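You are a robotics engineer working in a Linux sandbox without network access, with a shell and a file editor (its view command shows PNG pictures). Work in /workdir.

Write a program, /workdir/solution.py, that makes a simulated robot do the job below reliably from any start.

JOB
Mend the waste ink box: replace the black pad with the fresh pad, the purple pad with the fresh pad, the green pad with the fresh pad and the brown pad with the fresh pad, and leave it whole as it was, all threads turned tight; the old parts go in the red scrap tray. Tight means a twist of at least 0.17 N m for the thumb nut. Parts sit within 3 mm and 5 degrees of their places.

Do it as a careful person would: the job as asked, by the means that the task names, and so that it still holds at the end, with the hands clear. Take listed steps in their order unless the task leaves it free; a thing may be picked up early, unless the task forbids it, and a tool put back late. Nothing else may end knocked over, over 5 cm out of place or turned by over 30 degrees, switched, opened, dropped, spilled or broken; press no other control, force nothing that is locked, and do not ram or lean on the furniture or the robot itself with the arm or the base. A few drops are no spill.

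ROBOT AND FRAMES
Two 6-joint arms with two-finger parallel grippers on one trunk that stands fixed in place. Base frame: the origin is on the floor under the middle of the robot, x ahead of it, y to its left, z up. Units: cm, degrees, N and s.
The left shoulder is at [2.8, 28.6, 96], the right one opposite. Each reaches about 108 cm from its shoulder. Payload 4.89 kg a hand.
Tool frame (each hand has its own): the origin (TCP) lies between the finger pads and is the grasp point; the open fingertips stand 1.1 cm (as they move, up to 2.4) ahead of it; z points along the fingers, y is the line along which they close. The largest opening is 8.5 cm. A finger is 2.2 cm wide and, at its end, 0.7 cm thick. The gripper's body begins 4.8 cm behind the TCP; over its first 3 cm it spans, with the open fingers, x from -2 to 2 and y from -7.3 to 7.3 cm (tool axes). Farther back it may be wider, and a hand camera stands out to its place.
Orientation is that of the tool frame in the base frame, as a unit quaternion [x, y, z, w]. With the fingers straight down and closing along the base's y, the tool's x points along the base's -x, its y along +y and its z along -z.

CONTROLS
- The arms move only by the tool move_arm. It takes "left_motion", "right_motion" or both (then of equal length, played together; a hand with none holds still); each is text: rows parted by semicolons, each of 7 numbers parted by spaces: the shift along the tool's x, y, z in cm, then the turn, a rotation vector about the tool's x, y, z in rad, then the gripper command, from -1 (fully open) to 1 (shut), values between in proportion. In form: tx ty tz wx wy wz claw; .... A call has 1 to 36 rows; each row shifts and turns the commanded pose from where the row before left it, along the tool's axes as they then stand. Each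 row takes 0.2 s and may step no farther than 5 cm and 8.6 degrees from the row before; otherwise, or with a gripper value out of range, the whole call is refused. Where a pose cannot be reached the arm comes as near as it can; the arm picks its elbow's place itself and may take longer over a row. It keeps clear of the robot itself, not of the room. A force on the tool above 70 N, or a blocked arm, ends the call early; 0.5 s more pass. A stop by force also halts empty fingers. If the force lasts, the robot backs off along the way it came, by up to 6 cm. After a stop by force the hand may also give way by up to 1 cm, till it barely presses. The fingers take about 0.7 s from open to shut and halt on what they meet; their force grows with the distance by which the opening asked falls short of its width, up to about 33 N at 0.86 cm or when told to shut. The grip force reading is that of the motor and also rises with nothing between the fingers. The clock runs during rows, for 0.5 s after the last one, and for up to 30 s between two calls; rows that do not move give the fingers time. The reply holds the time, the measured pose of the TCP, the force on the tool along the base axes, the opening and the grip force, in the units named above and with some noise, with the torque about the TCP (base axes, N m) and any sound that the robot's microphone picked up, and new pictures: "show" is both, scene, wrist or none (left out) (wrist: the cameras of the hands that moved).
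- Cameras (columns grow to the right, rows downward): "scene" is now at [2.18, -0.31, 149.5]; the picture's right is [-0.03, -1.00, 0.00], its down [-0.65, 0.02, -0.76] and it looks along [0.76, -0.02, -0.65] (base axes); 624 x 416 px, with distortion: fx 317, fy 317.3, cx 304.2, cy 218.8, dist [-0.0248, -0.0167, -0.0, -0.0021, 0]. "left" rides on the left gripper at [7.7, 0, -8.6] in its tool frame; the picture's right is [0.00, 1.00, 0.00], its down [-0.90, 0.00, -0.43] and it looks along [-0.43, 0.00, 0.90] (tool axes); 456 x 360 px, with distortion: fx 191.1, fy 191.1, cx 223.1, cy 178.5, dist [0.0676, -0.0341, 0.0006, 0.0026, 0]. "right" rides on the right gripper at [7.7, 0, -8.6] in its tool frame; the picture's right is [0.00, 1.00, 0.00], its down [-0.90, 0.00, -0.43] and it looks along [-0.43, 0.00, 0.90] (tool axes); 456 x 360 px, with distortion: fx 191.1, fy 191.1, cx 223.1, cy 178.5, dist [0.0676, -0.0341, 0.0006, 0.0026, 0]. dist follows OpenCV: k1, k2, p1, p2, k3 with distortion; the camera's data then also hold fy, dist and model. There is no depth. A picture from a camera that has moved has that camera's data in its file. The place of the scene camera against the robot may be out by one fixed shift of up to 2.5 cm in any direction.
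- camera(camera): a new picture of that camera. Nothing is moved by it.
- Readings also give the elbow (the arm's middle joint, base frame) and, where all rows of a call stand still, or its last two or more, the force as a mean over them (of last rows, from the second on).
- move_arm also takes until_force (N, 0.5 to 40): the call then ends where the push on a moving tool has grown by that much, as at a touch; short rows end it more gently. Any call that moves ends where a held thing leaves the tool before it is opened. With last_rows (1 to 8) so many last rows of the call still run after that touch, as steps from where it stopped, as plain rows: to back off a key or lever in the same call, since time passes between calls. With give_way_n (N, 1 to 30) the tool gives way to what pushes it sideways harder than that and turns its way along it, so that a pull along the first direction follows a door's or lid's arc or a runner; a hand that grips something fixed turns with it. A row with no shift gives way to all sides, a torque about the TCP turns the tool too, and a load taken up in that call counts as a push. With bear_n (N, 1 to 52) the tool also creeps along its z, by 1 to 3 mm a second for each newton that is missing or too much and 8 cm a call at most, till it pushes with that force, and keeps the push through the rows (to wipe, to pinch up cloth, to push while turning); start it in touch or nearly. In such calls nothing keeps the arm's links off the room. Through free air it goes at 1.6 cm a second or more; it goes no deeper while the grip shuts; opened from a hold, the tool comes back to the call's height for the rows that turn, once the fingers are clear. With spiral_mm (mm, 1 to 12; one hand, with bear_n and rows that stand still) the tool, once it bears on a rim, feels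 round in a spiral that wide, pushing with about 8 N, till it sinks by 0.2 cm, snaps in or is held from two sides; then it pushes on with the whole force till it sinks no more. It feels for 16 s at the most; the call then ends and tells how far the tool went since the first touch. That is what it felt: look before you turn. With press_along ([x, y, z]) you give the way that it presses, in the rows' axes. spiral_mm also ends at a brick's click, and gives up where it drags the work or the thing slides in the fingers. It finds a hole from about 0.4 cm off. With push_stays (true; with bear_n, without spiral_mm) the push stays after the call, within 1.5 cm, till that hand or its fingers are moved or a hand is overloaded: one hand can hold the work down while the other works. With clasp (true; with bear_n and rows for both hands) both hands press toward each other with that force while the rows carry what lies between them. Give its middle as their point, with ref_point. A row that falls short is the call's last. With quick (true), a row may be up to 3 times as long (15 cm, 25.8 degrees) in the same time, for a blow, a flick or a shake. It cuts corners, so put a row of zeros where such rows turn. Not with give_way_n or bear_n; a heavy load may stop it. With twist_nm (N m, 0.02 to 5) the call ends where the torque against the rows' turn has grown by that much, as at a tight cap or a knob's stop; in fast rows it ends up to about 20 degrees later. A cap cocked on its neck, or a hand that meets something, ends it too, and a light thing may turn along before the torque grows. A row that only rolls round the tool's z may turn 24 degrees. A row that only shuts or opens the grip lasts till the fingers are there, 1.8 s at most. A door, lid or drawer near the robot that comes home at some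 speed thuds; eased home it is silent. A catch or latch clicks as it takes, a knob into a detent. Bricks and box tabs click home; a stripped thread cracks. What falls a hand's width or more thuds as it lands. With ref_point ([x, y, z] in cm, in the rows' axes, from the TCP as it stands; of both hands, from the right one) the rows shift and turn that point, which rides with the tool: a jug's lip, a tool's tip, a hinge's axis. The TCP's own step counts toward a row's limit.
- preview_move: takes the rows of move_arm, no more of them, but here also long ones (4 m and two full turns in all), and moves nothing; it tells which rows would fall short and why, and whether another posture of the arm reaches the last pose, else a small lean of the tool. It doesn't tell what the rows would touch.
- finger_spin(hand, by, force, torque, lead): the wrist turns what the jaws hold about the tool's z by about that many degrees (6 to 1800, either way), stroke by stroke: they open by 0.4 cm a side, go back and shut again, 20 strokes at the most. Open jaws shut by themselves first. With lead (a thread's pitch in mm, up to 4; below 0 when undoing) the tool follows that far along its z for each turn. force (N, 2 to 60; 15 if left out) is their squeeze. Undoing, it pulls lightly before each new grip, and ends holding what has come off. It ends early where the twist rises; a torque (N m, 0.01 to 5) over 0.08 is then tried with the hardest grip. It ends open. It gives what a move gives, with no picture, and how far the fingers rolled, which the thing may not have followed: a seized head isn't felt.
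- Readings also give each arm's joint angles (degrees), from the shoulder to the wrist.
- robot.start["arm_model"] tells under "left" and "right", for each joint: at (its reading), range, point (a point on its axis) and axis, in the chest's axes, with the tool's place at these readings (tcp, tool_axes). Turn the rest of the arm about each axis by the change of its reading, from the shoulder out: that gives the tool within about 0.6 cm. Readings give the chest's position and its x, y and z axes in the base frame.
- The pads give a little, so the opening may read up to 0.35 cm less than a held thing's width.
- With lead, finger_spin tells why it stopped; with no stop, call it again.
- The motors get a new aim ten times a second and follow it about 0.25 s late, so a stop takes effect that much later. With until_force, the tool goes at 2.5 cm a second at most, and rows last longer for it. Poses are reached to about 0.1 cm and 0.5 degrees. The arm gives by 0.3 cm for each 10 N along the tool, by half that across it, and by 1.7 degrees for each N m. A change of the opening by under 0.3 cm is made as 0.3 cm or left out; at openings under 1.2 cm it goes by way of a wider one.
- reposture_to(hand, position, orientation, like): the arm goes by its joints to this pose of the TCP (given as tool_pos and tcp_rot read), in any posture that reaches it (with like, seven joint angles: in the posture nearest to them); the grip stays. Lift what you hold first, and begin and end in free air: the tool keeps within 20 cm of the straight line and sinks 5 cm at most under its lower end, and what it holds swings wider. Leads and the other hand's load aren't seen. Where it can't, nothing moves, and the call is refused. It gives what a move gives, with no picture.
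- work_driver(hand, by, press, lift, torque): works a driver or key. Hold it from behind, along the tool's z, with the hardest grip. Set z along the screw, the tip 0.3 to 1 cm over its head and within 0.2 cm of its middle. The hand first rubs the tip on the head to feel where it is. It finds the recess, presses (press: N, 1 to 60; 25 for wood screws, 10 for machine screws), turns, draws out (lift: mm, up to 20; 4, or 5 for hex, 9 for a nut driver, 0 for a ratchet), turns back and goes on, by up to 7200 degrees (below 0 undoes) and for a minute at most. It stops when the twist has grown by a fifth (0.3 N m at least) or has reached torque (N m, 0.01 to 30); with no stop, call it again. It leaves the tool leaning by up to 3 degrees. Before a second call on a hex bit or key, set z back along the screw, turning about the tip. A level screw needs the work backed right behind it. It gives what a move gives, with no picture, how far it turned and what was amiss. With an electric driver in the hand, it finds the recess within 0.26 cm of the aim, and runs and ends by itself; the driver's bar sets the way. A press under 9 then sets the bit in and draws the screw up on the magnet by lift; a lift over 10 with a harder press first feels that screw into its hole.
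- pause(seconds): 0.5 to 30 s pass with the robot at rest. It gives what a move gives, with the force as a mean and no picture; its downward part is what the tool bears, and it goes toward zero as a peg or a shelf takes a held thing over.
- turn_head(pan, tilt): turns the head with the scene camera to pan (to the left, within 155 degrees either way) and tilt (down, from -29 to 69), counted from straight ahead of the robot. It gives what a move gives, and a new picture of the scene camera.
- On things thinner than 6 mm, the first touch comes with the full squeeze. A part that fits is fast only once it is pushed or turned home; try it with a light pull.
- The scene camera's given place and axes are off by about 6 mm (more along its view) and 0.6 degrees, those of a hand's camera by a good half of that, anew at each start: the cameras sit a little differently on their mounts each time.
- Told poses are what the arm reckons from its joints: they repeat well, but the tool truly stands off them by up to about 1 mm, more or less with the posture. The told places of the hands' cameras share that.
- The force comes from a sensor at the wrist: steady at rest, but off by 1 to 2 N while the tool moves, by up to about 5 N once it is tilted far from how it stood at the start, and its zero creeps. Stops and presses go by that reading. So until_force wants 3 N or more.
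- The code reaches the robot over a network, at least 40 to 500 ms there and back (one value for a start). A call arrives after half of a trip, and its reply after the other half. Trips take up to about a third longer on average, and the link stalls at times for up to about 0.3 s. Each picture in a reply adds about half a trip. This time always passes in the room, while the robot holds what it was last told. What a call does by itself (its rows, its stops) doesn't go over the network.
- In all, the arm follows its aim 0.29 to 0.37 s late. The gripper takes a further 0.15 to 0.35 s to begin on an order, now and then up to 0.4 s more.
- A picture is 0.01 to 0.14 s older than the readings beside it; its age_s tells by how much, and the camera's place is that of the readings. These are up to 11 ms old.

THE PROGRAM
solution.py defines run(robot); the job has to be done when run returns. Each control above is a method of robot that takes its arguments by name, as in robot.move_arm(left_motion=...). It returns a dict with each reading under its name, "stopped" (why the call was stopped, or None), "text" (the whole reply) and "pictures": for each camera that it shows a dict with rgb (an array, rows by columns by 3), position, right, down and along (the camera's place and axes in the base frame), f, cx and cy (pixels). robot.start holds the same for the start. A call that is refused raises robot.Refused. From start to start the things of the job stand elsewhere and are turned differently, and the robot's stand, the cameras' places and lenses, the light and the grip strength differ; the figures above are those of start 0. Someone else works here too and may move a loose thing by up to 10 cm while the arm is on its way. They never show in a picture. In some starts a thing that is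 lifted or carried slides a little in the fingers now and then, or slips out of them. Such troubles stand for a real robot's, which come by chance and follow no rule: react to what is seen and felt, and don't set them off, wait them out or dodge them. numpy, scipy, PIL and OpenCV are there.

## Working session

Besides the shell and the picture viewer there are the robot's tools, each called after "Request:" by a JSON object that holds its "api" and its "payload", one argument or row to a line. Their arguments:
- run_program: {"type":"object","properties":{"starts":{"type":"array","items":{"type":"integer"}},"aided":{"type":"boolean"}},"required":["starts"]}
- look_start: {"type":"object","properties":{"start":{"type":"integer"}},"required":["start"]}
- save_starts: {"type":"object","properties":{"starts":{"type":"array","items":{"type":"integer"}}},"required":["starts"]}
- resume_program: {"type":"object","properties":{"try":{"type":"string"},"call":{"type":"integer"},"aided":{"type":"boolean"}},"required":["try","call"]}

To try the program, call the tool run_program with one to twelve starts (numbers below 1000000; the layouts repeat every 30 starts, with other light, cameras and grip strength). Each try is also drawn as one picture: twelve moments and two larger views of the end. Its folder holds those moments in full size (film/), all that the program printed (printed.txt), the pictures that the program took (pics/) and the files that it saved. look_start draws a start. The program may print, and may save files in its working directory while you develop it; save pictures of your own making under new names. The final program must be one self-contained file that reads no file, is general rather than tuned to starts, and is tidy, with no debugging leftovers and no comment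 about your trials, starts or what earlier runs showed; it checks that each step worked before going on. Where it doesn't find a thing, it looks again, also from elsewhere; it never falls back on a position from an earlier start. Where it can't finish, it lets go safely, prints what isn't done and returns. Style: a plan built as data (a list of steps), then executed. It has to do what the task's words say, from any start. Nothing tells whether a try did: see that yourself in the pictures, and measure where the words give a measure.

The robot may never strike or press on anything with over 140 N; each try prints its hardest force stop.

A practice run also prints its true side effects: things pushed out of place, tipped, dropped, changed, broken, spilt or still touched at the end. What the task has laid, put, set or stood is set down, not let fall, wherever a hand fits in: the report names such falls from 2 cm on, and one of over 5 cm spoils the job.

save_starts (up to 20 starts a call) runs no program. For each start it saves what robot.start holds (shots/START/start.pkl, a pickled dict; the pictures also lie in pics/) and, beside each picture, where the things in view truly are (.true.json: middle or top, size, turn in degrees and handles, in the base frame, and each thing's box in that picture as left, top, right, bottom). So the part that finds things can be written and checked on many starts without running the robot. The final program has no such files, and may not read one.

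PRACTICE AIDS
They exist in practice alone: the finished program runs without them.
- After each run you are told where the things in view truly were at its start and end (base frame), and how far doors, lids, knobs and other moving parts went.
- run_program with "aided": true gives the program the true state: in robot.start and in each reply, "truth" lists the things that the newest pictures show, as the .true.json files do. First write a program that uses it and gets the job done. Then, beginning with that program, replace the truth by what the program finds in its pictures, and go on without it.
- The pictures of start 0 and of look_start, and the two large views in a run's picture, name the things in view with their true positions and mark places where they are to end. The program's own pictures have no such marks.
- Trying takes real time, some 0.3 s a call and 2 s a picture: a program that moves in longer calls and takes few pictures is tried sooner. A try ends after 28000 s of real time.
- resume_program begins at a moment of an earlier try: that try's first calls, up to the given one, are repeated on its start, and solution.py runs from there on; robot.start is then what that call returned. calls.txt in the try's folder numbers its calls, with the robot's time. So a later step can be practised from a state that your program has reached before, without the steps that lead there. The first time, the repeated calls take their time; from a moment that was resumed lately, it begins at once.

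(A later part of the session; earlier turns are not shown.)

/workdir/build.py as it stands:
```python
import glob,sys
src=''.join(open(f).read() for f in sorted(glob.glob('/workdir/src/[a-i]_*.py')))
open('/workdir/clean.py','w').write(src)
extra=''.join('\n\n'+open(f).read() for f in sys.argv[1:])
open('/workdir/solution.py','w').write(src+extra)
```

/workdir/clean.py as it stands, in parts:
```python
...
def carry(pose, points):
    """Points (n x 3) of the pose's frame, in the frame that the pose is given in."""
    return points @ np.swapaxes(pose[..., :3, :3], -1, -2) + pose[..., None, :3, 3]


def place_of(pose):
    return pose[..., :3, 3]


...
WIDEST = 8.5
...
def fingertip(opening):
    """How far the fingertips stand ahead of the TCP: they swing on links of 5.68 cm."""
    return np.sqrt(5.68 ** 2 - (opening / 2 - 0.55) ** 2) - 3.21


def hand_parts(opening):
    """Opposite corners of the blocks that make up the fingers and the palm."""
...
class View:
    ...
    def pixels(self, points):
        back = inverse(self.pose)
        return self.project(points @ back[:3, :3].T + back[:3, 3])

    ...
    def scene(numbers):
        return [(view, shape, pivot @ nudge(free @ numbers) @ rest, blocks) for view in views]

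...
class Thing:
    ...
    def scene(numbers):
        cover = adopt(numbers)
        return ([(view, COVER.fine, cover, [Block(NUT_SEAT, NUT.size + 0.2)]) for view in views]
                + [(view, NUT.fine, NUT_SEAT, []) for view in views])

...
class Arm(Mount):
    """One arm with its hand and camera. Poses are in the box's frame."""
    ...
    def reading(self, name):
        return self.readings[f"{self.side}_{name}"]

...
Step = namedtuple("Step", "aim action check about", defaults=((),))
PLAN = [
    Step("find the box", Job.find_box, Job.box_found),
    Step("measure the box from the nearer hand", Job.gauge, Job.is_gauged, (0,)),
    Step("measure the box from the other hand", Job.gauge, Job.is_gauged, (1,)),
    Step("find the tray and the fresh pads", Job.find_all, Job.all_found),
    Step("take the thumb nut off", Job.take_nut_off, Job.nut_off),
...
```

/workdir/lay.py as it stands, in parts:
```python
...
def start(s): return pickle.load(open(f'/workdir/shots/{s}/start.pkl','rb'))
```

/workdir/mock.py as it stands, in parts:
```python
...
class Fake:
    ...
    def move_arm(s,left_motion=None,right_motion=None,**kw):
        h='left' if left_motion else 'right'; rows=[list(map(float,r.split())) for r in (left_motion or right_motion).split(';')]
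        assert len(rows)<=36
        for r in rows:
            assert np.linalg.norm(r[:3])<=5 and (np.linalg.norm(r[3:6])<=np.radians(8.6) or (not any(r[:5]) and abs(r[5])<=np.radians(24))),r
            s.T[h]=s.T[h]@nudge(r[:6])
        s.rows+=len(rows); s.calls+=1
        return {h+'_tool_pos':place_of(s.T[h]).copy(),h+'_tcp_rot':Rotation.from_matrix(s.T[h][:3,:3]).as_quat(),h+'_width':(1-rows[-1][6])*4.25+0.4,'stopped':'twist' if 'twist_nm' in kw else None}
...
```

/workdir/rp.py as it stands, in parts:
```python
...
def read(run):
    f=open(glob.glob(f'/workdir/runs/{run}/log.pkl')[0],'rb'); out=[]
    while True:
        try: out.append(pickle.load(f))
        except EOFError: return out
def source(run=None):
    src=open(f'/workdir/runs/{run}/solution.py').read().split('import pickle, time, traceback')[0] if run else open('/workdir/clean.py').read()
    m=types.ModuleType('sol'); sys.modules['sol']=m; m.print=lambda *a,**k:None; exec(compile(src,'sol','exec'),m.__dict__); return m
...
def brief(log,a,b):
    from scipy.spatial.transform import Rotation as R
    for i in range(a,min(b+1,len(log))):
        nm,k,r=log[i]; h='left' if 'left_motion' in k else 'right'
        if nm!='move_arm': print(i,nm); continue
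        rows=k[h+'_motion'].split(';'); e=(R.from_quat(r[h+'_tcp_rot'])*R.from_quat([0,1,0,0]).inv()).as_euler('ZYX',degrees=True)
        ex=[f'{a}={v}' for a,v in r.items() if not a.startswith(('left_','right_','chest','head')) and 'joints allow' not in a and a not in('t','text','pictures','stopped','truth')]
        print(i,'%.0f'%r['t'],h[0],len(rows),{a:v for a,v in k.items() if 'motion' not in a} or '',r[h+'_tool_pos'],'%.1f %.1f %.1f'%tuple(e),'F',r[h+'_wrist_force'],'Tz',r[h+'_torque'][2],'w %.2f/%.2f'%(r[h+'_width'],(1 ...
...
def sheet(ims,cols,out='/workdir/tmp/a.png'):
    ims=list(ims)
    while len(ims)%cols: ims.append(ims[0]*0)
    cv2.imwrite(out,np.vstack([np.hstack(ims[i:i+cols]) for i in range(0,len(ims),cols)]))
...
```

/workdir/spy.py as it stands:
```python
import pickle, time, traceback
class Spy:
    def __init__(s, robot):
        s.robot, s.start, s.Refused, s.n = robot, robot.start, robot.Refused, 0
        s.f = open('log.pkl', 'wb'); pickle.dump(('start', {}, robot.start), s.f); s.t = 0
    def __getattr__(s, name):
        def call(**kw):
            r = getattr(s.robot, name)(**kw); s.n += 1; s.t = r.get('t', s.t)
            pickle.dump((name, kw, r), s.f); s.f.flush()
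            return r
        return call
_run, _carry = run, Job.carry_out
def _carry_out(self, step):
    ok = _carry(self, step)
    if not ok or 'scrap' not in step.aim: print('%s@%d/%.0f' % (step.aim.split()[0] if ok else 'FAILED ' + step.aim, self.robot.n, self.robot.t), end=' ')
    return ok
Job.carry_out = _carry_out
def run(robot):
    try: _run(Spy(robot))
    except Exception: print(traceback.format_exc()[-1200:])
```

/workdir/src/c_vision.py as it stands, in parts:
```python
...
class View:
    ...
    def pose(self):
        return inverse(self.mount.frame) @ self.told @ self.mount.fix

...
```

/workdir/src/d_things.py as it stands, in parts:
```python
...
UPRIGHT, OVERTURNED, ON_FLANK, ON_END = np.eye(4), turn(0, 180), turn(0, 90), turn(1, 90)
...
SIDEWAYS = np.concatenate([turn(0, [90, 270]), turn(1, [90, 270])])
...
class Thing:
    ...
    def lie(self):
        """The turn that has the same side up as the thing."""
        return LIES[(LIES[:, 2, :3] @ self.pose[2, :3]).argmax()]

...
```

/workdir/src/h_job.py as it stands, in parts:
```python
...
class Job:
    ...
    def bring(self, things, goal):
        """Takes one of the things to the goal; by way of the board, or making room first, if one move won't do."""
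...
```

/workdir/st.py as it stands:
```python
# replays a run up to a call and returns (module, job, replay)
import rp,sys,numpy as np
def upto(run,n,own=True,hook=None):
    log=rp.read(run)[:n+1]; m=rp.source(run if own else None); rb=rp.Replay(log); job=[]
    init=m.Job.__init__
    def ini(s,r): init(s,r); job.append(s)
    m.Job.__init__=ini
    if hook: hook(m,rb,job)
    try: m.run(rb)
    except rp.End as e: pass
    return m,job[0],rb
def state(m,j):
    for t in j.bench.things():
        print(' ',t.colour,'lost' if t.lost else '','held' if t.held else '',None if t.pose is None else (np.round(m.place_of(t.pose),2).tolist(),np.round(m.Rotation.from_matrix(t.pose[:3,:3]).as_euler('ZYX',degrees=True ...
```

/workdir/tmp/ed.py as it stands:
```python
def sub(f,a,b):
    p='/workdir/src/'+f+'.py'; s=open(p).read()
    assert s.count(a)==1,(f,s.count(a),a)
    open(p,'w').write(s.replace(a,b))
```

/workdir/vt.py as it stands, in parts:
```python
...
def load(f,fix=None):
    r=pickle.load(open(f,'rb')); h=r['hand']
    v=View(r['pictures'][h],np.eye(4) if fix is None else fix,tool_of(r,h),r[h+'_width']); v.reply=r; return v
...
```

```bash
cd /workdir && export OMP_NUM_THREADS=1 OPENBLAS_NUM_THREADS=1 && cat tmp/ed.py - > tmp/e48.py <<'E'
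sub('g_bench','''    kind, up = thing.kind, int(np.abs(thing.pose[2, :3]).argmax())
    order = [(up + 1) % 3, (up + 2) % 3, up]
''','''    ways = [grasps_along(thing, axis) for axis in range(3) if abs(thing.pose[2, axis]) > 0.57]
    return [np.concatenate(part) for part in zip(*ways)]


def grasps_along(thing, up):
    kind, order = thing.kind, [(up + 1) % 3, (up + 2) % 3, up]
''')
sub('g_bench','''[UPRIGHT] if thing.lie()[2, 2] > 0.5 or abs(thing.lie()[2, 1]) > 0.5 else SIDEWAYS[:2], thing.pose)''','''[UPRIGHT] if max(thing.pose[2, 2], abs(thing.pose[2, 1])) > 0.57 else SIDEWAYS[:2], thing.pose)''')
E
python3 tmp/e48.py && python3 build.py && (python3 mock3.py "[4,9,19,24]" 1 > tmp/m1.txt 2>&1 &  python3 mock2.py "range(0,30,3)" 1 > tmp/m2.txt 2>&1; wait); cat tmp/m1.txt tmp/m2.txt
cat > stress2.py <<'E'
# practice only: takes the cover and the nut on and off again and again, and lets them fall on the way
import zlib
ATTEMPTS = 8
_init, _take, _send, _carry0 = Job.__init__, Arm.take, Arm.send, Job.carry_out
S = {'armed': False, 'fuse': None}
def init(self, robot):
    _init(self, robot)
    S['rng'] = np.random.default_rng(zlib.crc32(np.array(robot.start['pictures']['scene']['position']).tobytes()))
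def take(self, thing, hold):
    _take(self, thing, hold)
    S['fuse'] = int(S['rng'].integers(6, 19)) if S['armed'] else None
def send(self, steps, **how):
    if self.load and S['fuse'] is not None and not how and len(steps) > 1:
        if S['fuse'] < len(steps):
            k, S['fuse'], S['armed'] = max(S['fuse'], 1), None, False
            _send(self, steps[:k])
            claw = 1 - 2 * min(self.reading('width') + 0.9, 8.5) / WIDEST
            r = self.robot.move_arm(**{f'{self.side}_motion': ';'.join(['0 0 0 0 0 0 %.4f' % claw] * 4)})
            t = [t['tilt'] for t in r.get('truth', []) if self.load.name in t['name']]
            print('[%s %s t%s @%d]' % (self.load.colour[0], np.round(place_of(self.tool @ self.hold)[:2]).astype(int).tolist(), t and t[0], self.robot.n), end=' ')
            return _send(self, np.zeros((1, 6)))
        S['fuse'] -= len(steps)
    return _send(self, steps, **how)
def carry0(self, step):
    S['armed'] = step.aim[0] in 'CN'
    return _carry0(self, step)
_print = print
def print(*a, **k):
    if 'slipped' not in a[0]: _print(*a, **k)
Job.__init__, Arm.take, Arm.send, Job.carry_out = init, take, send, carry0
OFF, ON = Step('Coff', Job.take_cover_off, Job.cover_off), Step('Con', Job.put_cover_on, Job.cover_on)
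NON = Step('Non', lambda j: j.bring([j.bench.nut], j.bench.stud), Job.nut_on_stud)
NOFF = Step('Noff', lambda j: j.bring([j.bench.nut], j.bench.aside), Job.nut_off)
PLAN[5:] = [PLAN[5], PLAN[6], ON, OFF, ON, OFF, ON, NON, NOFF, NON, PLAN[-1]]
E
python3 build.py stress2.py spy.py
```

```text
4 [ 77 -13] box46 [-5. -1.] 2s cpu R:blu(-10,-0)0 R:blu(0,0)0 True
9 [87  2] box53 [-4.  5.] 2s cpu L:blu(-10,4)0 L:blu(0,0)7 True
19 [82  2] box48 [-4.  6.] 2s cpu L:blu(-10,4)0 L:blu(0,0)0 True
24 [87 -8] invbox50 [-4.  8.] 4s cpu R:blu(-10,12)45 L:blu(-10,6)45 R:blu(0,0)0 True
0 [87 -3] lean [7. 6.] 1s cpu R:yel(-10,4)14 R:yel(0,0)0
3 [82 -8] flank [-0. 12.] 1s cpu L:yel(-10,6)55 R:yel(0,0)0
6 [87 -3] flank [-10. -10.] 2s cpu R*yel(-10,-2)0 R:yel(-10,-0)45 R:yel(0,0)0
9 [87  2] flank [ 4. 15.] 2s cpu L*yel(-10,4)0 L:yel(-12,2)45 L:yel(0,0)0
12 [77  7] stud [0. 0.] 2s cpu L:yel(-12,-0)35 L:yel(-12,-0)45 L:yel(0,0)0
15 [82 -8] lean [-11.  -4.] 1s cpu R:yel(-10,-2)0 R:yel(0,0)0
18 [77  7] inv [-13.  18.] 5s cpu L:yel(-10,10)35 L*yel(-10,4)0 L:yel(-10,2)45 L:yel(0,0)0
21 [77 -8] inv [-8. 19.] 2s cpu R:yel(-12,10)35 R:yel(-12,6)45 R:yel(0,0)0
24 [87 -8] tray [ -1. -17.] 3s cpu R:yel(-10,-8)35 R*yel(-10,-2)0 R:yel(-10,-0)45 R:yel(0,0)0
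27 [87  2] flank [-10. -12.] 1s cpu FAIL no hand can move the thumb nut
```

Request:
{"api": "run_program", "payload": {
  "starts": [69,70,71,72,73,74],
  "aided": true
}}

```text
start 69: the program ran to its end; ended at 1531 s after 402 calls; force stops 0; side effects: none; picture: runs/023_start69/film.png
truly, at the start (base frame, cm): fresh pad middle [77.1, 1.9, 76.5], turned 76.0 degrees; fresh pad middle [90.5, 29.9, 76.5], turned 74.0 degrees; fresh pad middle [81.7, 20.2, 76.5], turned -166.0 degrees; fresh pad middle [89.3, 16.3, 76.5], turned -40.0 degrees; box cover middle [86.7, 2.0, 78.2], turned -90.0 degrees; thumb nut middle [86.7, 2.0, 80.0], turned -90.0 degrees; red scrap tray top [83.2, -19.0, 75.0], turned -90.0 degrees; scrap tray middle [83.2, -19.0, 76.0], turned -90.0 degrees; waste ink beaker middle [102.0, -41.5, 77.8], turned -90.0 degrees; funnel middle [102.5, -21.5, 76.9], turned -70.0 degrees; printer plug middle [105.0, -55.3, 77.8], turned -90.0 degrees
truly, at the end (base frame, cm): fresh pad middle [76.2, -1.7, 75.8], turned 61.0 degrees; fresh pad middle [90.5, 29.9, 76.5], turned 74.0 degrees; fresh pad middle [81.7, 20.4, 76.5], turned -166.0 degrees; fresh pad middle [89.3, 16.3, 76.5], turned -40.0 degrees; box cover middle [80.5, 3.2, 77.1], turned -87.0 degrees; thumb nut middle [79.5, -6.9, 75.3], turned -144.0 degrees; black pad middle [86.7, 7.2, 76.9], turned -90.0 degrees; purple pad middle [86.8, 4.2, 76.9], turned -89.0 degrees; green pad middle [86.7, -0.2, 76.9], turned -90.0 degrees; brown pad middle [86.7, -3.3, 76.9], turned -90.0 degrees; red scrap tray top [83.2, -19.0, 75.0], turned -90.0 degrees
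truly, parts that move: control panel turns from 0 (shut) to 72 (open) degrees: 57 at the start, 57 to 57 on the way, 57 at the end; start key slides from 0 (shut) to 1 (open) mm: -0 at the start, -0 to -0 on the way, -0 at the end; stop key slides from 0 (shut) to 1 (open) mm: -0 at the start, -0 to -0 on the way, -0 at the end; ink key slides from 0 (shut) to 1 (open) mm: -0 at the start, -0 to -0 on the way, -0 at the end; menu key slides from 0 (shut) to 1 (open) mm: -0 at the start, -0 to -0 on the way, -0 at the end; back key slides from 0 (shut) to 1 (open) mm: -0 at the start, -0 to -0 on the way, -0 at the end; test key slides from 0 (shut) to 1 (open) mm: -0 at the start, -0 to -0 on the way, -0 at the end; output tray slides from 0 (shut) to 160 (open) mm: 160 at the start, 160 to 160 on the way, 160 at the end
find@5/11 measure@18/37 measure@27/62 find@33/108 take@92/246 take@106/282 tell@108/287 While trying to Con: the cover is no longer where it was
[b [-4, 7] t50 @125] Con@186/495 Coff@200/530 [b [-2, 2] t167 @209] While trying to Con: the fingers met something over the cover
While trying to Con: the fingers met something over the cover
While trying to Con: the fingers met something over the cover
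While trying to Con: the fingers met something over the cover
While trying to Con: the fingers met something over the cover
While trying to Con: the fingers met something over the cover
FAILED Con@401/1519 Not done: Con; Coff; Con; Non; Noff; Non.

start 70: the program ran to its end; ended at 667 s after 271 calls; force stops 0; side effects: none; picture: runs/023_start70/film.png
truly, at the start (base frame, cm): fresh pad middle [87.7, 9.0, 76.5], turned 20.0 degrees; fresh pad middle [73.7, -6.7, 76.5], turned 26.0 degrees; fresh pad middle [74.1, 1.5, 76.5], turned -142.0 degrees; fresh pad middle [74.4, 15.6, 76.5], turned 6.0 degrees; box cover middle [86.7, -8.0, 78.2], turned -90.0 degrees; thumb nut middle [86.7, -8.0, 80.0], turned -90.0 degrees; red scrap tray top [83.2, -29.0, 75.0], turned -90.0 degrees; scrap tray middle [83.2, -29.0, 76.0], turned -90.0 degrees; grey job board middle [83.2, -8.0, 74.7], turned -90.0 degrees; waste ink box middle [86.7, -8.0, 77.6], turned -90.0 degrees; funnel middle [102.5, -31.5, 76.9], turned -70.0 degrees
truly, at the end (base frame, cm): fresh pad middle [87.7, 9.0, 76.5], turned 20.0 degrees; fresh pad middle [73.7, -6.7, 76.5], turned 26.0 degrees; fresh pad middle [74.1, 1.5, 76.5], turned -142.0 degrees; fresh pad middle [74.4, 15.6, 76.5], turned 6.0 degrees; box cover middle [86.8, -8.0, 78.2], turned -90.0 degrees; thumb nut middle [86.7, -8.1, 80.6], turned 104.0 degrees; red scrap tray top [83.2, -29.0, 75.0], turned -90.0 degrees
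truly, parts that move: control panel turns from 0 (shut) to 72 (open) degrees: 57 at the start, 57 to 57 on the way, 57 at the end; output tray slides from 0 (shut) to 160 (open) mm: 160 at the start, 160 to 160 on the way, 160 at the end
find@5/9 measure@18/37 measure@27/60 find@31/94 take@90/230 take@104/268 tell@106/273 [b [-6, 18] t0 @115] Con@132/335 [b [-5, 15] t3 @141] Coff@144/364 Con@159/403 Coff@173/441 [b [-6, 18] t0 @182] Con@199/500 [y [0, -10] t17 @207] Non@224/558 [y [0, -4] t0 @231] Noff@246/608 [y [0, -10] t17 @254] Non@270/663 take@271/667 The box is mended.

start 71: the program ran to its end; ended at 411 s after 168 calls; force stops 0; side effects: none; picture: runs/023_start71/film.png
truly, at the start (base frame, cm): fresh pad middle [70.4, -5.8, 76.5], turned -61.0 degrees; fresh pad middle [77.3, 20.9, 76.5], turned 16.0 degrees; fresh pad middle [68.5, 20.5, 76.5], turned -151.0 degrees; fresh pad middle [86.4, 23.2, 76.5], turned -87.0 degrees; box cover middle [81.7, -3.0, 78.2], turned -90.0 degrees; thumb nut middle [81.7, -3.0, 80.0], turned -90.0 degrees; red scrap tray top [78.2, -24.0, 75.0], turned -90.0 degrees; scrap tray middle [78.2, -24.0, 76.0], turned -90.0 degrees; waste ink beaker middle [97.0, -46.5, 77.8], turned -90.0 degrees; funnel middle [97.5, -26.5, 76.9], turned -70.0 degrees; grey job board middle [78.2, -3.0, 74.7], turned -90.0 degrees
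truly, at the end (base frame, cm): fresh pad middle [70.4, -5.8, 76.5], turned -61.0 degrees; fresh pad middle [77.3, 20.9, 76.5], turned 16.0 degrees; fresh pad middle [68.5, 20.5, 76.5], turned -151.0 degrees; fresh pad middle [86.4, 23.2, 76.5], turned -87.0 degrees; box cover middle [74.2, 4.2, 75.6], turned -90.0 degrees; thumb nut middle [81.8, -14.2, 75.3], turned -84.0 degrees; black pad middle [81.8, 2.3, 76.9], turned -91.0 degrees; purple pad middle [81.7, -0.8, 76.9], turned -90.0 degrees; green pad middle [81.7, -5.2, 76.9], turned -90.0 degrees; brown pad middle [81.7, -8.3, 76.9], turned -90.0 degrees; red scrap tray top [78.2, -24.0, 75.0], turned -90.0 degrees; scrap tray middle [78.2, -24.0, 76.0], turned -90.0 degrees
truly, parts that move: mouse button slides from 0 (shut) to 1 (open) mm: -0 at the start, -0 to -0 on the way, -0 at the end; control panel turns from 0 (shut) to 72 (open) degrees: 57 at the start, 57 to 57 on the way, 57 at the end
find@5/10 measure@18/34 measure@27/56 find@31/88 take@90/210 take@104/244 tell@106/248 [b [-8, 7] t0 @115] While trying to Con: the fingers met something over the cover
While trying to Con: the fingers met something over the cover
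While trying to Con: the fingers met something over the cover
While trying to Con: the fingers met something over the cover
While trying to Con: the fingers met something over the cover
While trying to Con: the fingers met something over the cover
While trying to Con: the fingers met something over the cover
FAILED Con@167/405 Not done: Con; Coff; Con; Coff; Con; Non; Noff; Non.

start 72: the program ran to its end; ended at 588 s after 247 calls; force stops 0; side effects: none; picture: runs/023_start72/film.png
truly, at the start (base frame, cm): fresh pad middle [68.8, 18.8, 76.5], turned 98.0 degrees; fresh pad middle [80.4, 26.0, 76.5], turned -163.0 degrees; fresh pad middle [76.4, 34.1, 76.5], turned 18.0 degrees; fresh pad middle [67.1, 28.2, 76.5], turned 87.0 degrees; box cover middle [76.7, 7.0, 78.2], turned -90.0 degrees; thumb nut middle [76.7, 7.0, 80.0], turned -90.0 degrees; red scrap tray top [73.2, -14.0, 75.0], turned -90.0 degrees; scrap tray middle [73.2, -14.0, 76.0], turned -90.0 degrees; grey job board middle [73.2, 7.0, 74.7], turned -90.0 degrees; waste ink box middle [76.7, 7.0, 77.6], turned -90.0 degrees; waste ink box leaflet middle [91.5, 7.8, 87.2], turned -90.0 degrees
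truly, at the end (base frame, cm): fresh pad middle [68.8, 18.8, 76.5], turned 98.0 degrees; fresh pad middle [80.4, 26.0, 76.5], turned -163.0 degrees; fresh pad middle [76.4, 34.1, 76.5], turned 18.0 degrees; fresh pad middle [67.1, 28.2, 76.5], turned 87.0 degrees; box cover middle [76.6, 6.9, 78.2], turned -90.0 degrees; thumb nut middle [76.6, 6.9, 80.0], turned 176.0 degrees; red scrap tray top [73.2, -14.0, 75.0], turned -90.0 degrees
truly, parts that move: stop key slides from 0 (shut) to 1 (open) mm: -0 at the start, -0 to -0 on the way, -0 at the end; control panel turns from 0 (shut) to 72 (open) degrees: 57 at the start, 57 to 57 on the way, 57 at the end; output tray slides from 0 (shut) to 160 (open) mm: 160 at the start, 160 to 160 on the way, 160 at the end; start key slides from 0 (shut) to 1 (open) mm: -0 at the start, -0 to -0 on the way, -0 at the end; back key slides from 0 (shut) to 1 (open) mm: -0 at the start, -0 to -0 on the way, -0 at the end; scan key slides from 0 (shut) to 1 (open) mm: -0 at the start, -0 to -0 on the way, -0 at the end
find@5/9 measure@18/36 measure@27/57 find@33/105 take@92/245 take@106/282 tell@108/286 [b [-11, 1] t0 @117] Con@134/344 Coff@148/380 Con@162/407 Coff@176/442 Con@191/472 [y [-2, -2] t6 @199] Non@222/537 [y [-4, -5] t170 @229] Noff@232/556 Non@246/584 take@247/588 The box is mended.

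start 73: the program ran to its end; ended at 619 s after 184 calls; force stops 0; side effects: none; picture: runs/023_start73/film.png
truly, at the start (base frame, cm): fresh pad middle [82.2, 7.9, 76.5], turned -162.0 degrees; fresh pad middle [87.4, 15.8, 76.5], turned 86.0 degrees; fresh pad middle [72.8, 17.1, 76.5], turned -8.0 degrees; fresh pad middle [79.3, -5.0, 76.5], turned -1.0 degrees; box cover middle [86.7, -8.0, 78.2], turned -90.0 degrees; thumb nut middle [86.7, -8.0, 80.0], turned -90.0 degrees; red scrap tray top [83.2, -29.0, 75.0], turned -90.0 degrees; scrap tray middle [83.2, -29.0, 76.0], turned -90.0 degrees
truly, at the end (base frame, cm): fresh pad middle [82.2, 7.9, 76.5], turned -162.0 degrees; fresh pad middle [87.4, 15.8, 76.5], turned 86.0 degrees; fresh pad middle [72.8, 17.1, 76.5], turned -8.0 degrees; fresh pad middle [75.2, -4.4, 75.8], turned 46.0 degrees; box cover middle [80.1, -5.6, 76.9], turned -90.0 degrees; thumb nut middle [86.7, -19.2, 75.3], turned -76.0 degrees; black pad middle [86.7, -2.7, 76.9], turned -90.0 degrees; purple pad middle [86.7, -5.8, 76.9], turned -90.0 degrees; green pad middle [86.7, -10.2, 76.9], turned -90.0 degrees; brown pad middle [86.7, -13.3, 76.9], turned -90.0 degrees; red scrap tray top [83.2, -29.0, 75.0], turned -90.0 degrees
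truly, parts that move: control panel turns from 0 (shut) to 72 (open) degrees: 57 at the start, 57 to 57 on the way, 57 at the end
find@5/8 measure@18/32 measure@27/53 find@31/88 take@90/209 take@104/242 tell@106/246 [b [-2, 2] t144 @115] While trying to Con: the fingers met something over the cover
While trying to Con: the fingers met something over the fresh pad
While trying to Con: the fingers met something over the fresh pad
While trying to Con: the fingers met something over the fresh pad
While trying to Con: the fingers met something over the fresh pad
While trying to Con: the fingers met something over the fresh pad
While trying to Con: the fingers met something over the fresh pad
FAILED Con@183/608 Not done: Con; Coff; Con; Coff; Con; Non; Noff; Non.

start 74: the program ran to its end; ended at 3088 s after 855 calls; force stops 0; side effects: none; picture: runs/023_start74/film.png
truly, at the start (base frame, cm): fresh pad middle [64.4, 6.9, 76.5], turned 25.0 degrees; fresh pad middle [80.6, 20.6, 76.5], turned 29.0 degrees; fresh pad middle [69.4, 32.9, 76.5], turned 171.0 degrees; fresh pad middle [68.3, 16.5, 76.5], turned -133.0 degrees; box cover middle [76.7, 7.0, 78.2], turned -90.0 degrees; thumb nut middle [76.7, 7.0, 80.0], turned -90.0 degrees; red scrap tray top [73.2, -14.0, 75.0], turned -90.0 degrees; scrap tray middle [73.2, -14.0, 76.0], turned -90.0 degrees; grey job board middle [73.2, 7.0, 74.7], turned -90.0 degrees; waste ink box middle [76.7, 7.0, 77.6], turned -90.0 degrees; waste ink box leaflet middle [91.5, 7.8, 87.2], turned -90.0 degrees; funnel middle [92.5, -16.5, 76.9], turned -70.0 degrees
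truly, at the end (base frame, cm): fresh pad middle [64.4, 6.9, 76.5], turned 25.0 degrees; fresh pad middle [80.6, 20.6, 76.5], turned 29.0 degrees; fresh pad middle [69.4, 32.9, 76.5], turned 171.0 degrees; fresh pad middle [66.9, 16.7, 76.5], turned -134.0 degrees; box cover middle [71.0, 15.4, 77.5], turned -99.0 degrees; thumb nut middle [69.6, -1.9, 75.3], turned -136.0 degrees; black pad middle [76.7, 12.3, 76.9], turned -90.0 degrees; purple pad middle [76.7, 9.2, 76.9], turned -90.0 degrees; green pad middle [76.7, 4.8, 76.9], turned -90.0 degrees; brown pad middle [76.7, 1.7, 76.9], turned -90.0 degrees; red scrap tray top [73.2, -14.0, 75.0], turned -90.0 degrees
truly, parts that move: start key slides from 0 (shut) to 1 (open) mm: -0 at the start, -0 to -0 on the way, -0 at the end; stop key slides from 0 (shut) to 1 (open) mm: -0 at the start, -0 to -0 on the way, -0 at the end; control panel turns from 0 (shut) to 72 (open) degrees: 57 at the start, 57 to 57 on the way, 57 at the end; output tray slides from 0 (shut) to 160 (open) mm: 160 at the start, 160 to 160 on the way, 160 at the end; menu key slides from 0 (shut) to 1 (open) mm: -0 at the start, -0 to -0 on the way, -0 at the end; back key slides from 0 (shut) to 1 (open) mm: -0 at the start, -0 to -0 on the way, -0 at the end; scan key slides from 0 (shut) to 1 (open) mm: -0 at the start, -0 to -0 on the way, -0 at the end; feed key slides from 0 (shut) to 1 (open) mm: -0 at the start, -0 to -0 on the way, -0 at the end
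find@5/7 measure@18/30 measure@27/51 find@33/94 take@92/212 take@106/246 tell@108/251 [b [-1, 9] t90 @117] While trying to Con: the cover is nowhere to be seen
While trying to Con: the cover can't be brought to its place
While trying to Con: the cover is nowhere to be seen
While trying to Con: the cover can't be brought to its place
While trying to Con: the cover is nowhere to be seen
While trying to Con: the cover is nowhere to be seen
While trying to Con: the cover is nowhere to be seen
FAILED Con@854/3077 Not done: Con; Coff; Con; Coff; Con; Non; Noff; Non.
```

```bash
cd /workdir && export OMP_NUM_THREADS=1 OPENBLAS_NUM_THREADS=1 && sed -i "s/.split('import pickle, time, traceback')\[0\]/.split('import pickle, time, traceback')[0]/" rp.py && grep -n "stress\|zlib" rp.py st.py tr.py | head; timeout 550 python3 tr.py 023_start71:108:135 023_start73:108:150 023_start69:108:250 2>&1 | cut -c1-200
```

```text
023_start71
115 [b [-8, 7] t0 @115]
116 load blue off [0.0, -0.1, -7.5] tilt 0 / 0 w 5.24 gf 0.0 z 8.6
116 While trying to Con: the cover slipped out of the fingers
118 blue found [-7.4, 7.2, 1.0] err 0.1 t0
118 PICK r blue [-7.4, 7.2, 1.0] up2 w 5.8 tilt 0->0 to [0.0, 0.0, 3.6]
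122 left 0.52 None [-7.4, 7.3, 3.1]
123 While trying to Con: the fingers met something over the cover
125 blue found [-7.4, 7.2, 1.0] err 0.1 t0
125 PICK r blue [-7.4, 7.2, 1.0] up2 w 5.8 tilt 0->0 to [0.0, 0.0, 3.6]
129 left 0.45 None [-7.4, 7.3, 3.1]
130 While trying to Con: the fingers met something over the cover
132 blue found [-7.4, 7.2, 1.0] err 0.1 t0
132 PICK r blue [-7.4, 7.2, 1.0] up2 w 5.8 tilt 0->0 to [0.0, 0.0, 3.6]
023_start73
115 [b [-2, 2] t144 @115]
116 load blue off [-5.6, 0.2, -5.9] tilt 144 / 0 w 5.24 gf 0.0 z 8.5
116 While trying to Con: the cover slipped out of the fingers
118 white LOST [-7.4, 3.0, 1.8] err 3.1 t55
120 blue found [-7.2, 2.4, 2.1] err 0.5 t144; white found [-10.7, 3.4, 1.3] err 0.8 t55
126 PICK r blue [-7.3, 2.6, 2.7] up2 w 2.1 tilt 64->45 to [-9.5, -4.5, 7.0]
130 left 1.39 None [-9.8, 9.3, 5.5]
131 While trying to Con: the fingers met something over the cover
133 white moved [-11.7, 3.3, 2.4] err 1.3 t90
135 blue found [-7.5, 2.5, 2.0] err 0.5 t149; white moved [-11.5, 3.6, 1.2] err 0.1 t90
141 PICK r white [-11.5, 3.6, 1.2] up1 w 5.0 tilt 21->21 to [-10.7, -8.9, 1.3]
145 left 2.07 None [-11.9, 3.7, 2.9]
146 While trying to Con: the fingers met something over the fresh pad
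148 white found [-11.4, 3.6, 1.2] err 0.1 t90
148 PICK r white [-11.4, 3.6, 1.2] up1 w 5.0 tilt 21->21 to [-10.7, -8.9, 1.3]
023_start69
108 PICK l blue [-10.7, 10.2, 1.1] up2 w 5.8 tilt 7->7 to [0.0, 0.0, 3.6]
114 While trying to Con: the cover is no longer where it was
116 blue found [-11.1, 19.6, 1.0] err 0.1 t0
116 PICK l blue [-11.1, 19.6, 1.0] up2 w 5.8 tilt 0->0 to [0.0, 0.0, 3.6]
125 [b [-4, 7] t50 @125]
126 load blue off [-0.3, -0.0, -5.6] tilt 50 / 0 w 5.24 gf 0.0 z 8.5
126 While trying to Con: the cover slipped out of the fingers
128 blue found [-4.5, 7.4, 2.9] err 0.1 t50
134 PICK l blue [-4.5, 7.4, 2.9] up0 w 5.8 tilt 49->0 to [-11.5, 11.5, 1.0]
141 load blue off [-0.0, 0.1, -0.0] tilt 50 / 40 w 5.81 gf 25.7 z 7.5
142 load blue off [-3.1, -1.3, -6.4] tilt 180 / 25 w 5.17 gf 0.0 z 7.5
142 STOP stopped in row 6 (left hand): the held thing left the tool; the commanded pose is now the measured one
142 While trying to Con: the cover slipped out of the fingers
144 blue found [-11.0, 8.0, 1.0] err 0.1 t180; white moved [-10.2, -3.7, 1.1] err 0.1 t90
144 PICK l blue [-11.0, 8.0, 1.0] up2 w 5.8 tilt 44->45 to [-9.5, 11.5, 7.0]
151 load blue off [-0.0, -0.0, -0.1] tilt 180 / 1 w 5.81 gf 25.3 z 5.8
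152 load blue off [-0.0, 0.0, -0.0] tilt 91 / 0 w 5.81 gf 25.2 z 11.8
158 PICK l blue [-9.5, 11.5, 7.0] up1 w 5.8 tilt 55->35 to [-9.5, 9.5, 1.0]
166 load blue off [0.1, -0.0, 0.0] tilt 0 / 0 w 5.81 gf 24.6 z 5.7
172 PICK l blue [-9.6, 9.5, 1.1] up2 w 5.8 tilt 7->7 to [0.0, 0.0, 3.6]
186 PICK l blue [0.0, 0.0, 3.6] up2 w 5.8 tilt 7->7 to [-10.7, 7.9, 1.0]
200 PICK l blue [-10.7, 7.9, 1.1] up2 w 5.8 tilt 7->7 to [0.0, 0.0, 3.6]
209 [b [-2, 2] t167 @209]
210 load blue off [-5.1, 0.2, -5.7] tilt 167 / 0 w 5.24 gf 0.1 z 8.5
210 While trying to Con: the cover slipped out of the fingers
212 blue found [-7.4, 1.4, 1.3] err 1.5 t167; white LOST [-10.2, -3.7, 1.1] err 0.1 t90
216 blue moved [-7.5, 1.8, 2.7] err 0.2 t167; white found [-10.4, -3.6, 1.2] err 0.2 t90
224 white moved [-10.2, -3.6, 1.4] err 0.2 t90
232 white moved [-10.4, -3.6, 1.2] err 0.2 t90
232 PICK l blue [-7.2, 1.7, 2.6] up2 w 5.8 tilt 22->55 to [-9.5, 3.5, 7.0]
236 left 0.74 None [-7.0, 0.9, 5.1]
237 While trying to Con: the fingers met something over the cover
239 blue found [-7.4, 1.4, 1.3] err 1.5 t167; white LOST [-10.4, -3.6, 1.2] err 0.2 t90
245 blue moved [-7.2, 3.3, 1.1] err 2.3 t167
247 blue moved [-7.3, 1.6, 3.1] err 0.4 t167
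249 white found [-10.4, -3.7, 1.2] err 0.2 t90
249 PICK l blue [-7.4, 1.5, 2.8] up2 w 5.8 tilt 20->55 to [-9.5, 3.5, 7.0]
```

```bash
cd /workdir && export OMP_NUM_THREADS=1 OPENBLAS_NUM_THREADS=1 && python3 - <<'E'
import rp,numpy as np,cv2
from st import *
log=rp.read('023_start71'); rp.brief(log,119,123)
print([ (k,v) for k,v in log[122][2].items() if 'torque' in k])
L3=rp.read('023_start73'); L4=rp.read('023_start74'); L9=rp.read('023_start69')
def pic(log,n,box=(0,0,456,360)):
    p=list(log[n][2]['pictures'].values())[0]; im=np.asarray(p['rgb'])[box[1]:box[3],box[0]:box[2],::-1]
    o=cv2.resize((255*(im/255)**.6).astype(np.uint8),(570,450),interpolation=cv2.INTER_CUBIC); cv2.putText(o,str(n),(3,16),0,.6,(0,255,255),1); return o
print([i for i in range(115,150) if L4[i][2].get('pictures')])
b=(76,40,380,280)
rp.sheet([pic(log,118,b),pic(log,120,b),pic(L3,124,b),pic(L3,143,b),pic(L4,120,b),pic(L9,230,b)],3)
E
```

```text
119 278 r 13  [74.18, 4.29, 83.27] 90.3 -0.1 0.1 F [0.6, 0.9, 0.9] Tz 0.02 w 8.52/8.50 gf 0.0 
120 280 r 1 {'show': 'wrist'} [74.22, 4.27, 83.22] 90.2 -0.1 0.1 F [0.9, 0.5, 0.5] Tz 0.01 w 7.24/7.20 gf 0.0 
121 281 r 1  [74.21, 4.27, 83.22] 90.2 -0.1 0.1 F [0.9, 0.4, 0.7] Tz 0.01 w 7.24/7.20 gf 0.1 
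122 284 r 13 {'until_force': 3.5} [74.25, 4.28, 78.17] 90.2 -0.2 -0.0 F [-0.7, 0.1, 1.2] Tz 0.01 w 7.24/7.20 gf 0.0 stopped in row 13 (right hand): the force on the tool changed by as much as was asked; the commanded pose now lies on the row's line, as far along as  stopped in row 13 (right hand)=the force on the tool changed by as much as was asked; the commanded pose now lies on the row's line, as far along as the tool got
123 286 r 7  [74.21, 4.26, 83.57] 90.2 -0.1 0.2 F [0.3, -0.2, -0.4] Tz -0.01 w 7.24/7.20 gf 0.0 
[('left_torque', [0.0, 0.01, -0.02]), ('right_torque', [-0.03, -0.01, 0.01])]
[120, 122, 124, 126, 128, 130, 132, 134, 136, 138, 140, 142, 144, 146, 148]
```

View /workdir/tmp/a.png

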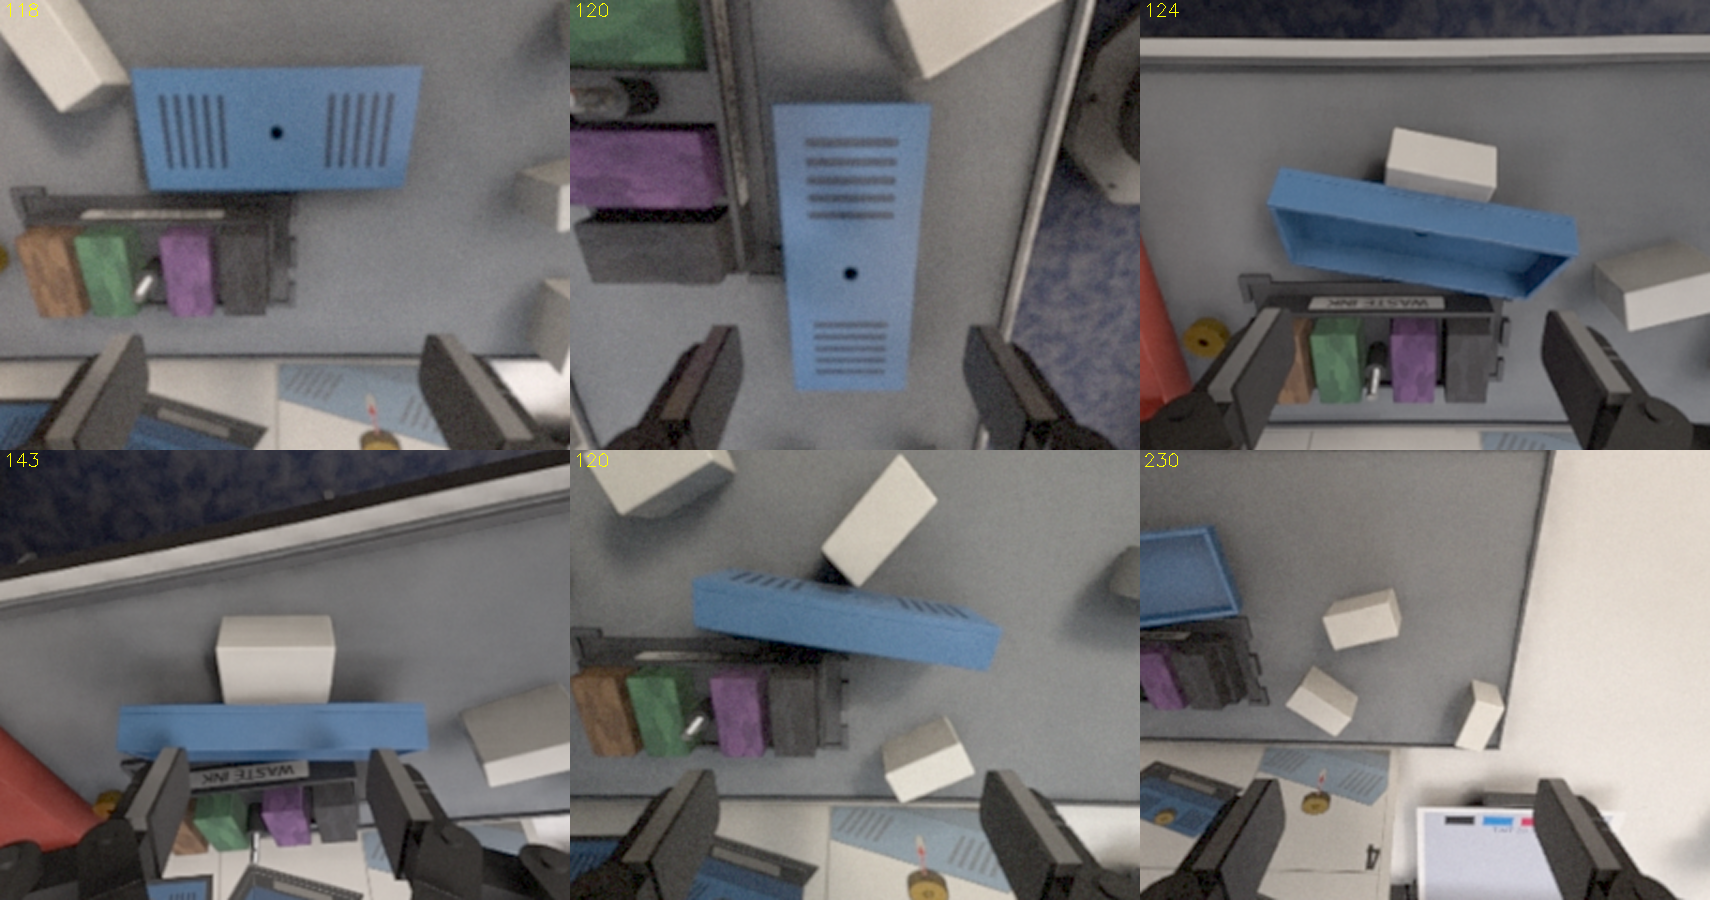

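```bash
cd /workdir && export OMP_NUM_THREADS=1 OPENBLAS_NUM_THREADS=1 && python3 ds3.py 023_start71 023_start73 023_start74 023_start69 && python3 - <<'E'
import pickle,rp,clean,cv2
from ev import *
from clean import *
def wire(im,v,s,lo,hi,col,pose=np.eye(4),off=(0,0)):
    lo,hi=np.array(lo,float),np.array(hi,float)
    for ax in range(3):
        for a in (0,1):
            for b in (0,1):
                p=lo.copy(); q=lo.copy(); q[ax]=hi[ax]
                for k,c in (((ax+1)%3,a),((ax+2)%3,b)):
                    if c: p[k]=q[k]=hi[k]
                px=(v.pixels(carry(pose,np.linspace(p,q,8)))-off+.5)*s-.5
                cv2.polylines(im,[np.round(px*16).astype(np.int32)],False,col,1,cv2.LINE_AA,4)
ims=[]
for run,n,crop in (('023_start73',124,(110,120,300,270)),('023_start71',120,(60,60,250,210)),('023_start74',120,(100,130,290,280))):
    e=[e for e in pickle.load(open(f'tmp/dl_{run}.pkl','rb')) if e['n']==n][0]
    v,B,things,_,_=scene(e); raw=np.asarray(e['pic']['rgb'])[crop[1]:crop[3],crop[0]:crop[2],::-1]
    a=cv2.resize((255*(raw/255)**.5).astype(np.uint8),None,fx=3,fy=3,interpolation=cv2.INTER_CUBIC); b=a.copy()
    wire(b,v,3,(-2.9,-7,0),(2.9,7,2.6),(0,255,0),off=crop[:2]); wire(b,v,3,(-4.4,-8.7,0),(4.4,8.7,.9),(0,255,255),off=crop[:2])
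    for lo,hi in hand_parts(e['width'])[1:]: wire(b,v,3,lo,hi,(0,0,255),e['tool'],crop[:2])
    ims.append((a,b))
rp.sheet([i[0] for i in ims]+[i[1] for i in ims],3)
E
```

```text
023_start71 26 [81.7  -2.94 74.55] [81.66 -3.06 74.55]
023_start74 380 [76.63  6.88 74.5 ] [76.68  6.96 74.5 ]
```

View /workdir/tmp/a.png

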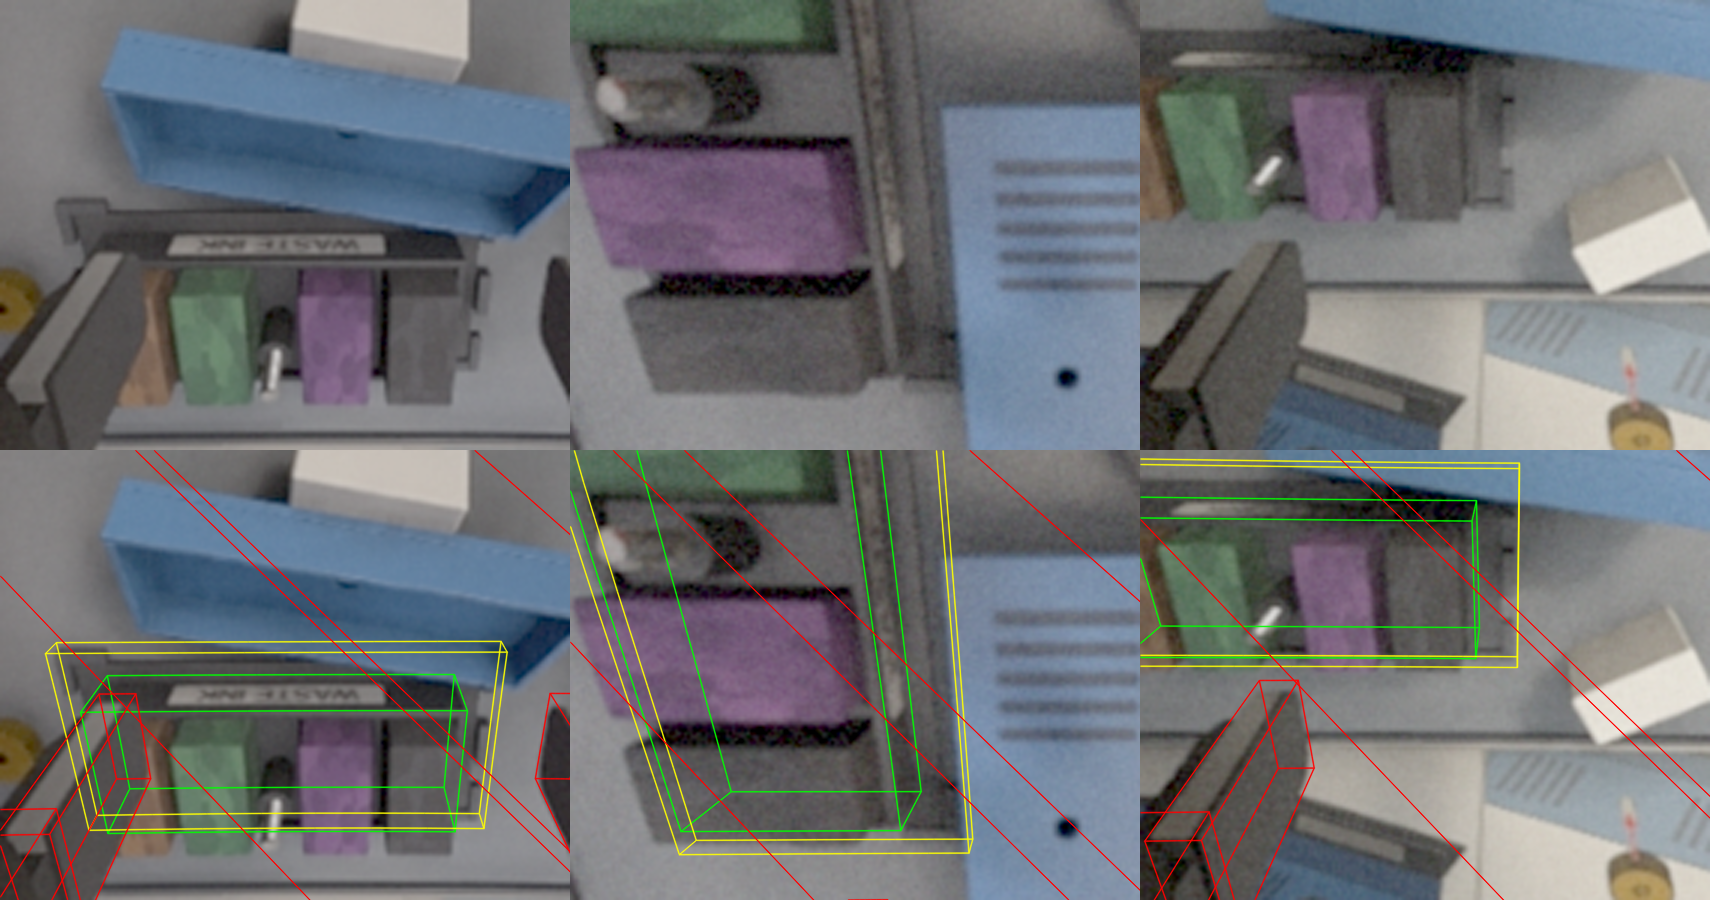

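```bash
cd /workdir && export OMP_NUM_THREADS=1 OPENBLAS_NUM_THREADS=1 && python3 - <<'E'
import pickle,rp,clean,cv2
from ev import *
from clean import *
ims=[]
D=pickle.load(open('tmp/dl_023_start69.pkl','rb'))+pickle.load(open('tmp/dl_021_start49.pkl','rb'))
for w in (8.5,7.2,3.8):
    c=[e for e in D if abs(e['width']-w)<0.2 and not e['loaded']]
    e=max(c,key=lambda e:np.asarray(e['pic']['rgb'])[200:330,300:420].mean() if w>5 else np.asarray(e['pic']['rgb'])[200:330,260:380].mean())
    v=scene(e)[0]; crop=(280,180,440,340) if w>5 else (230,180,390,340); s=3.5
    raw=np.asarray(e['pic']['rgb'])[crop[1]:crop[3],crop[0]:crop[2],::-1]
    b=cv2.resize((255*(raw/255)**.5).astype(np.uint8),None,fx=s,fy=s,interpolation=cv2.INTER_CUBIC)
    tip=fingertip(e['width'])
    for out in (0,.75,1.35,1.9):
        for back in (0,1,2,3,4):
            p=(v.pixels(carry(e['tool'],np.array([[0.75 if out>.8 else 1.1,e['width']/2+out,tip-back]])))[0]-crop[:2]+.5)*s
            cv2.circle(b,tuple(p.astype(int)),2,{0:(0,255,0),.75:(0,255,255),1.35:(0,0,255),1.9:(255,0,255)}[out],-1)
    ims.append(b)
rp.sheet(ims,3)
E
```

```text
(no output)
```

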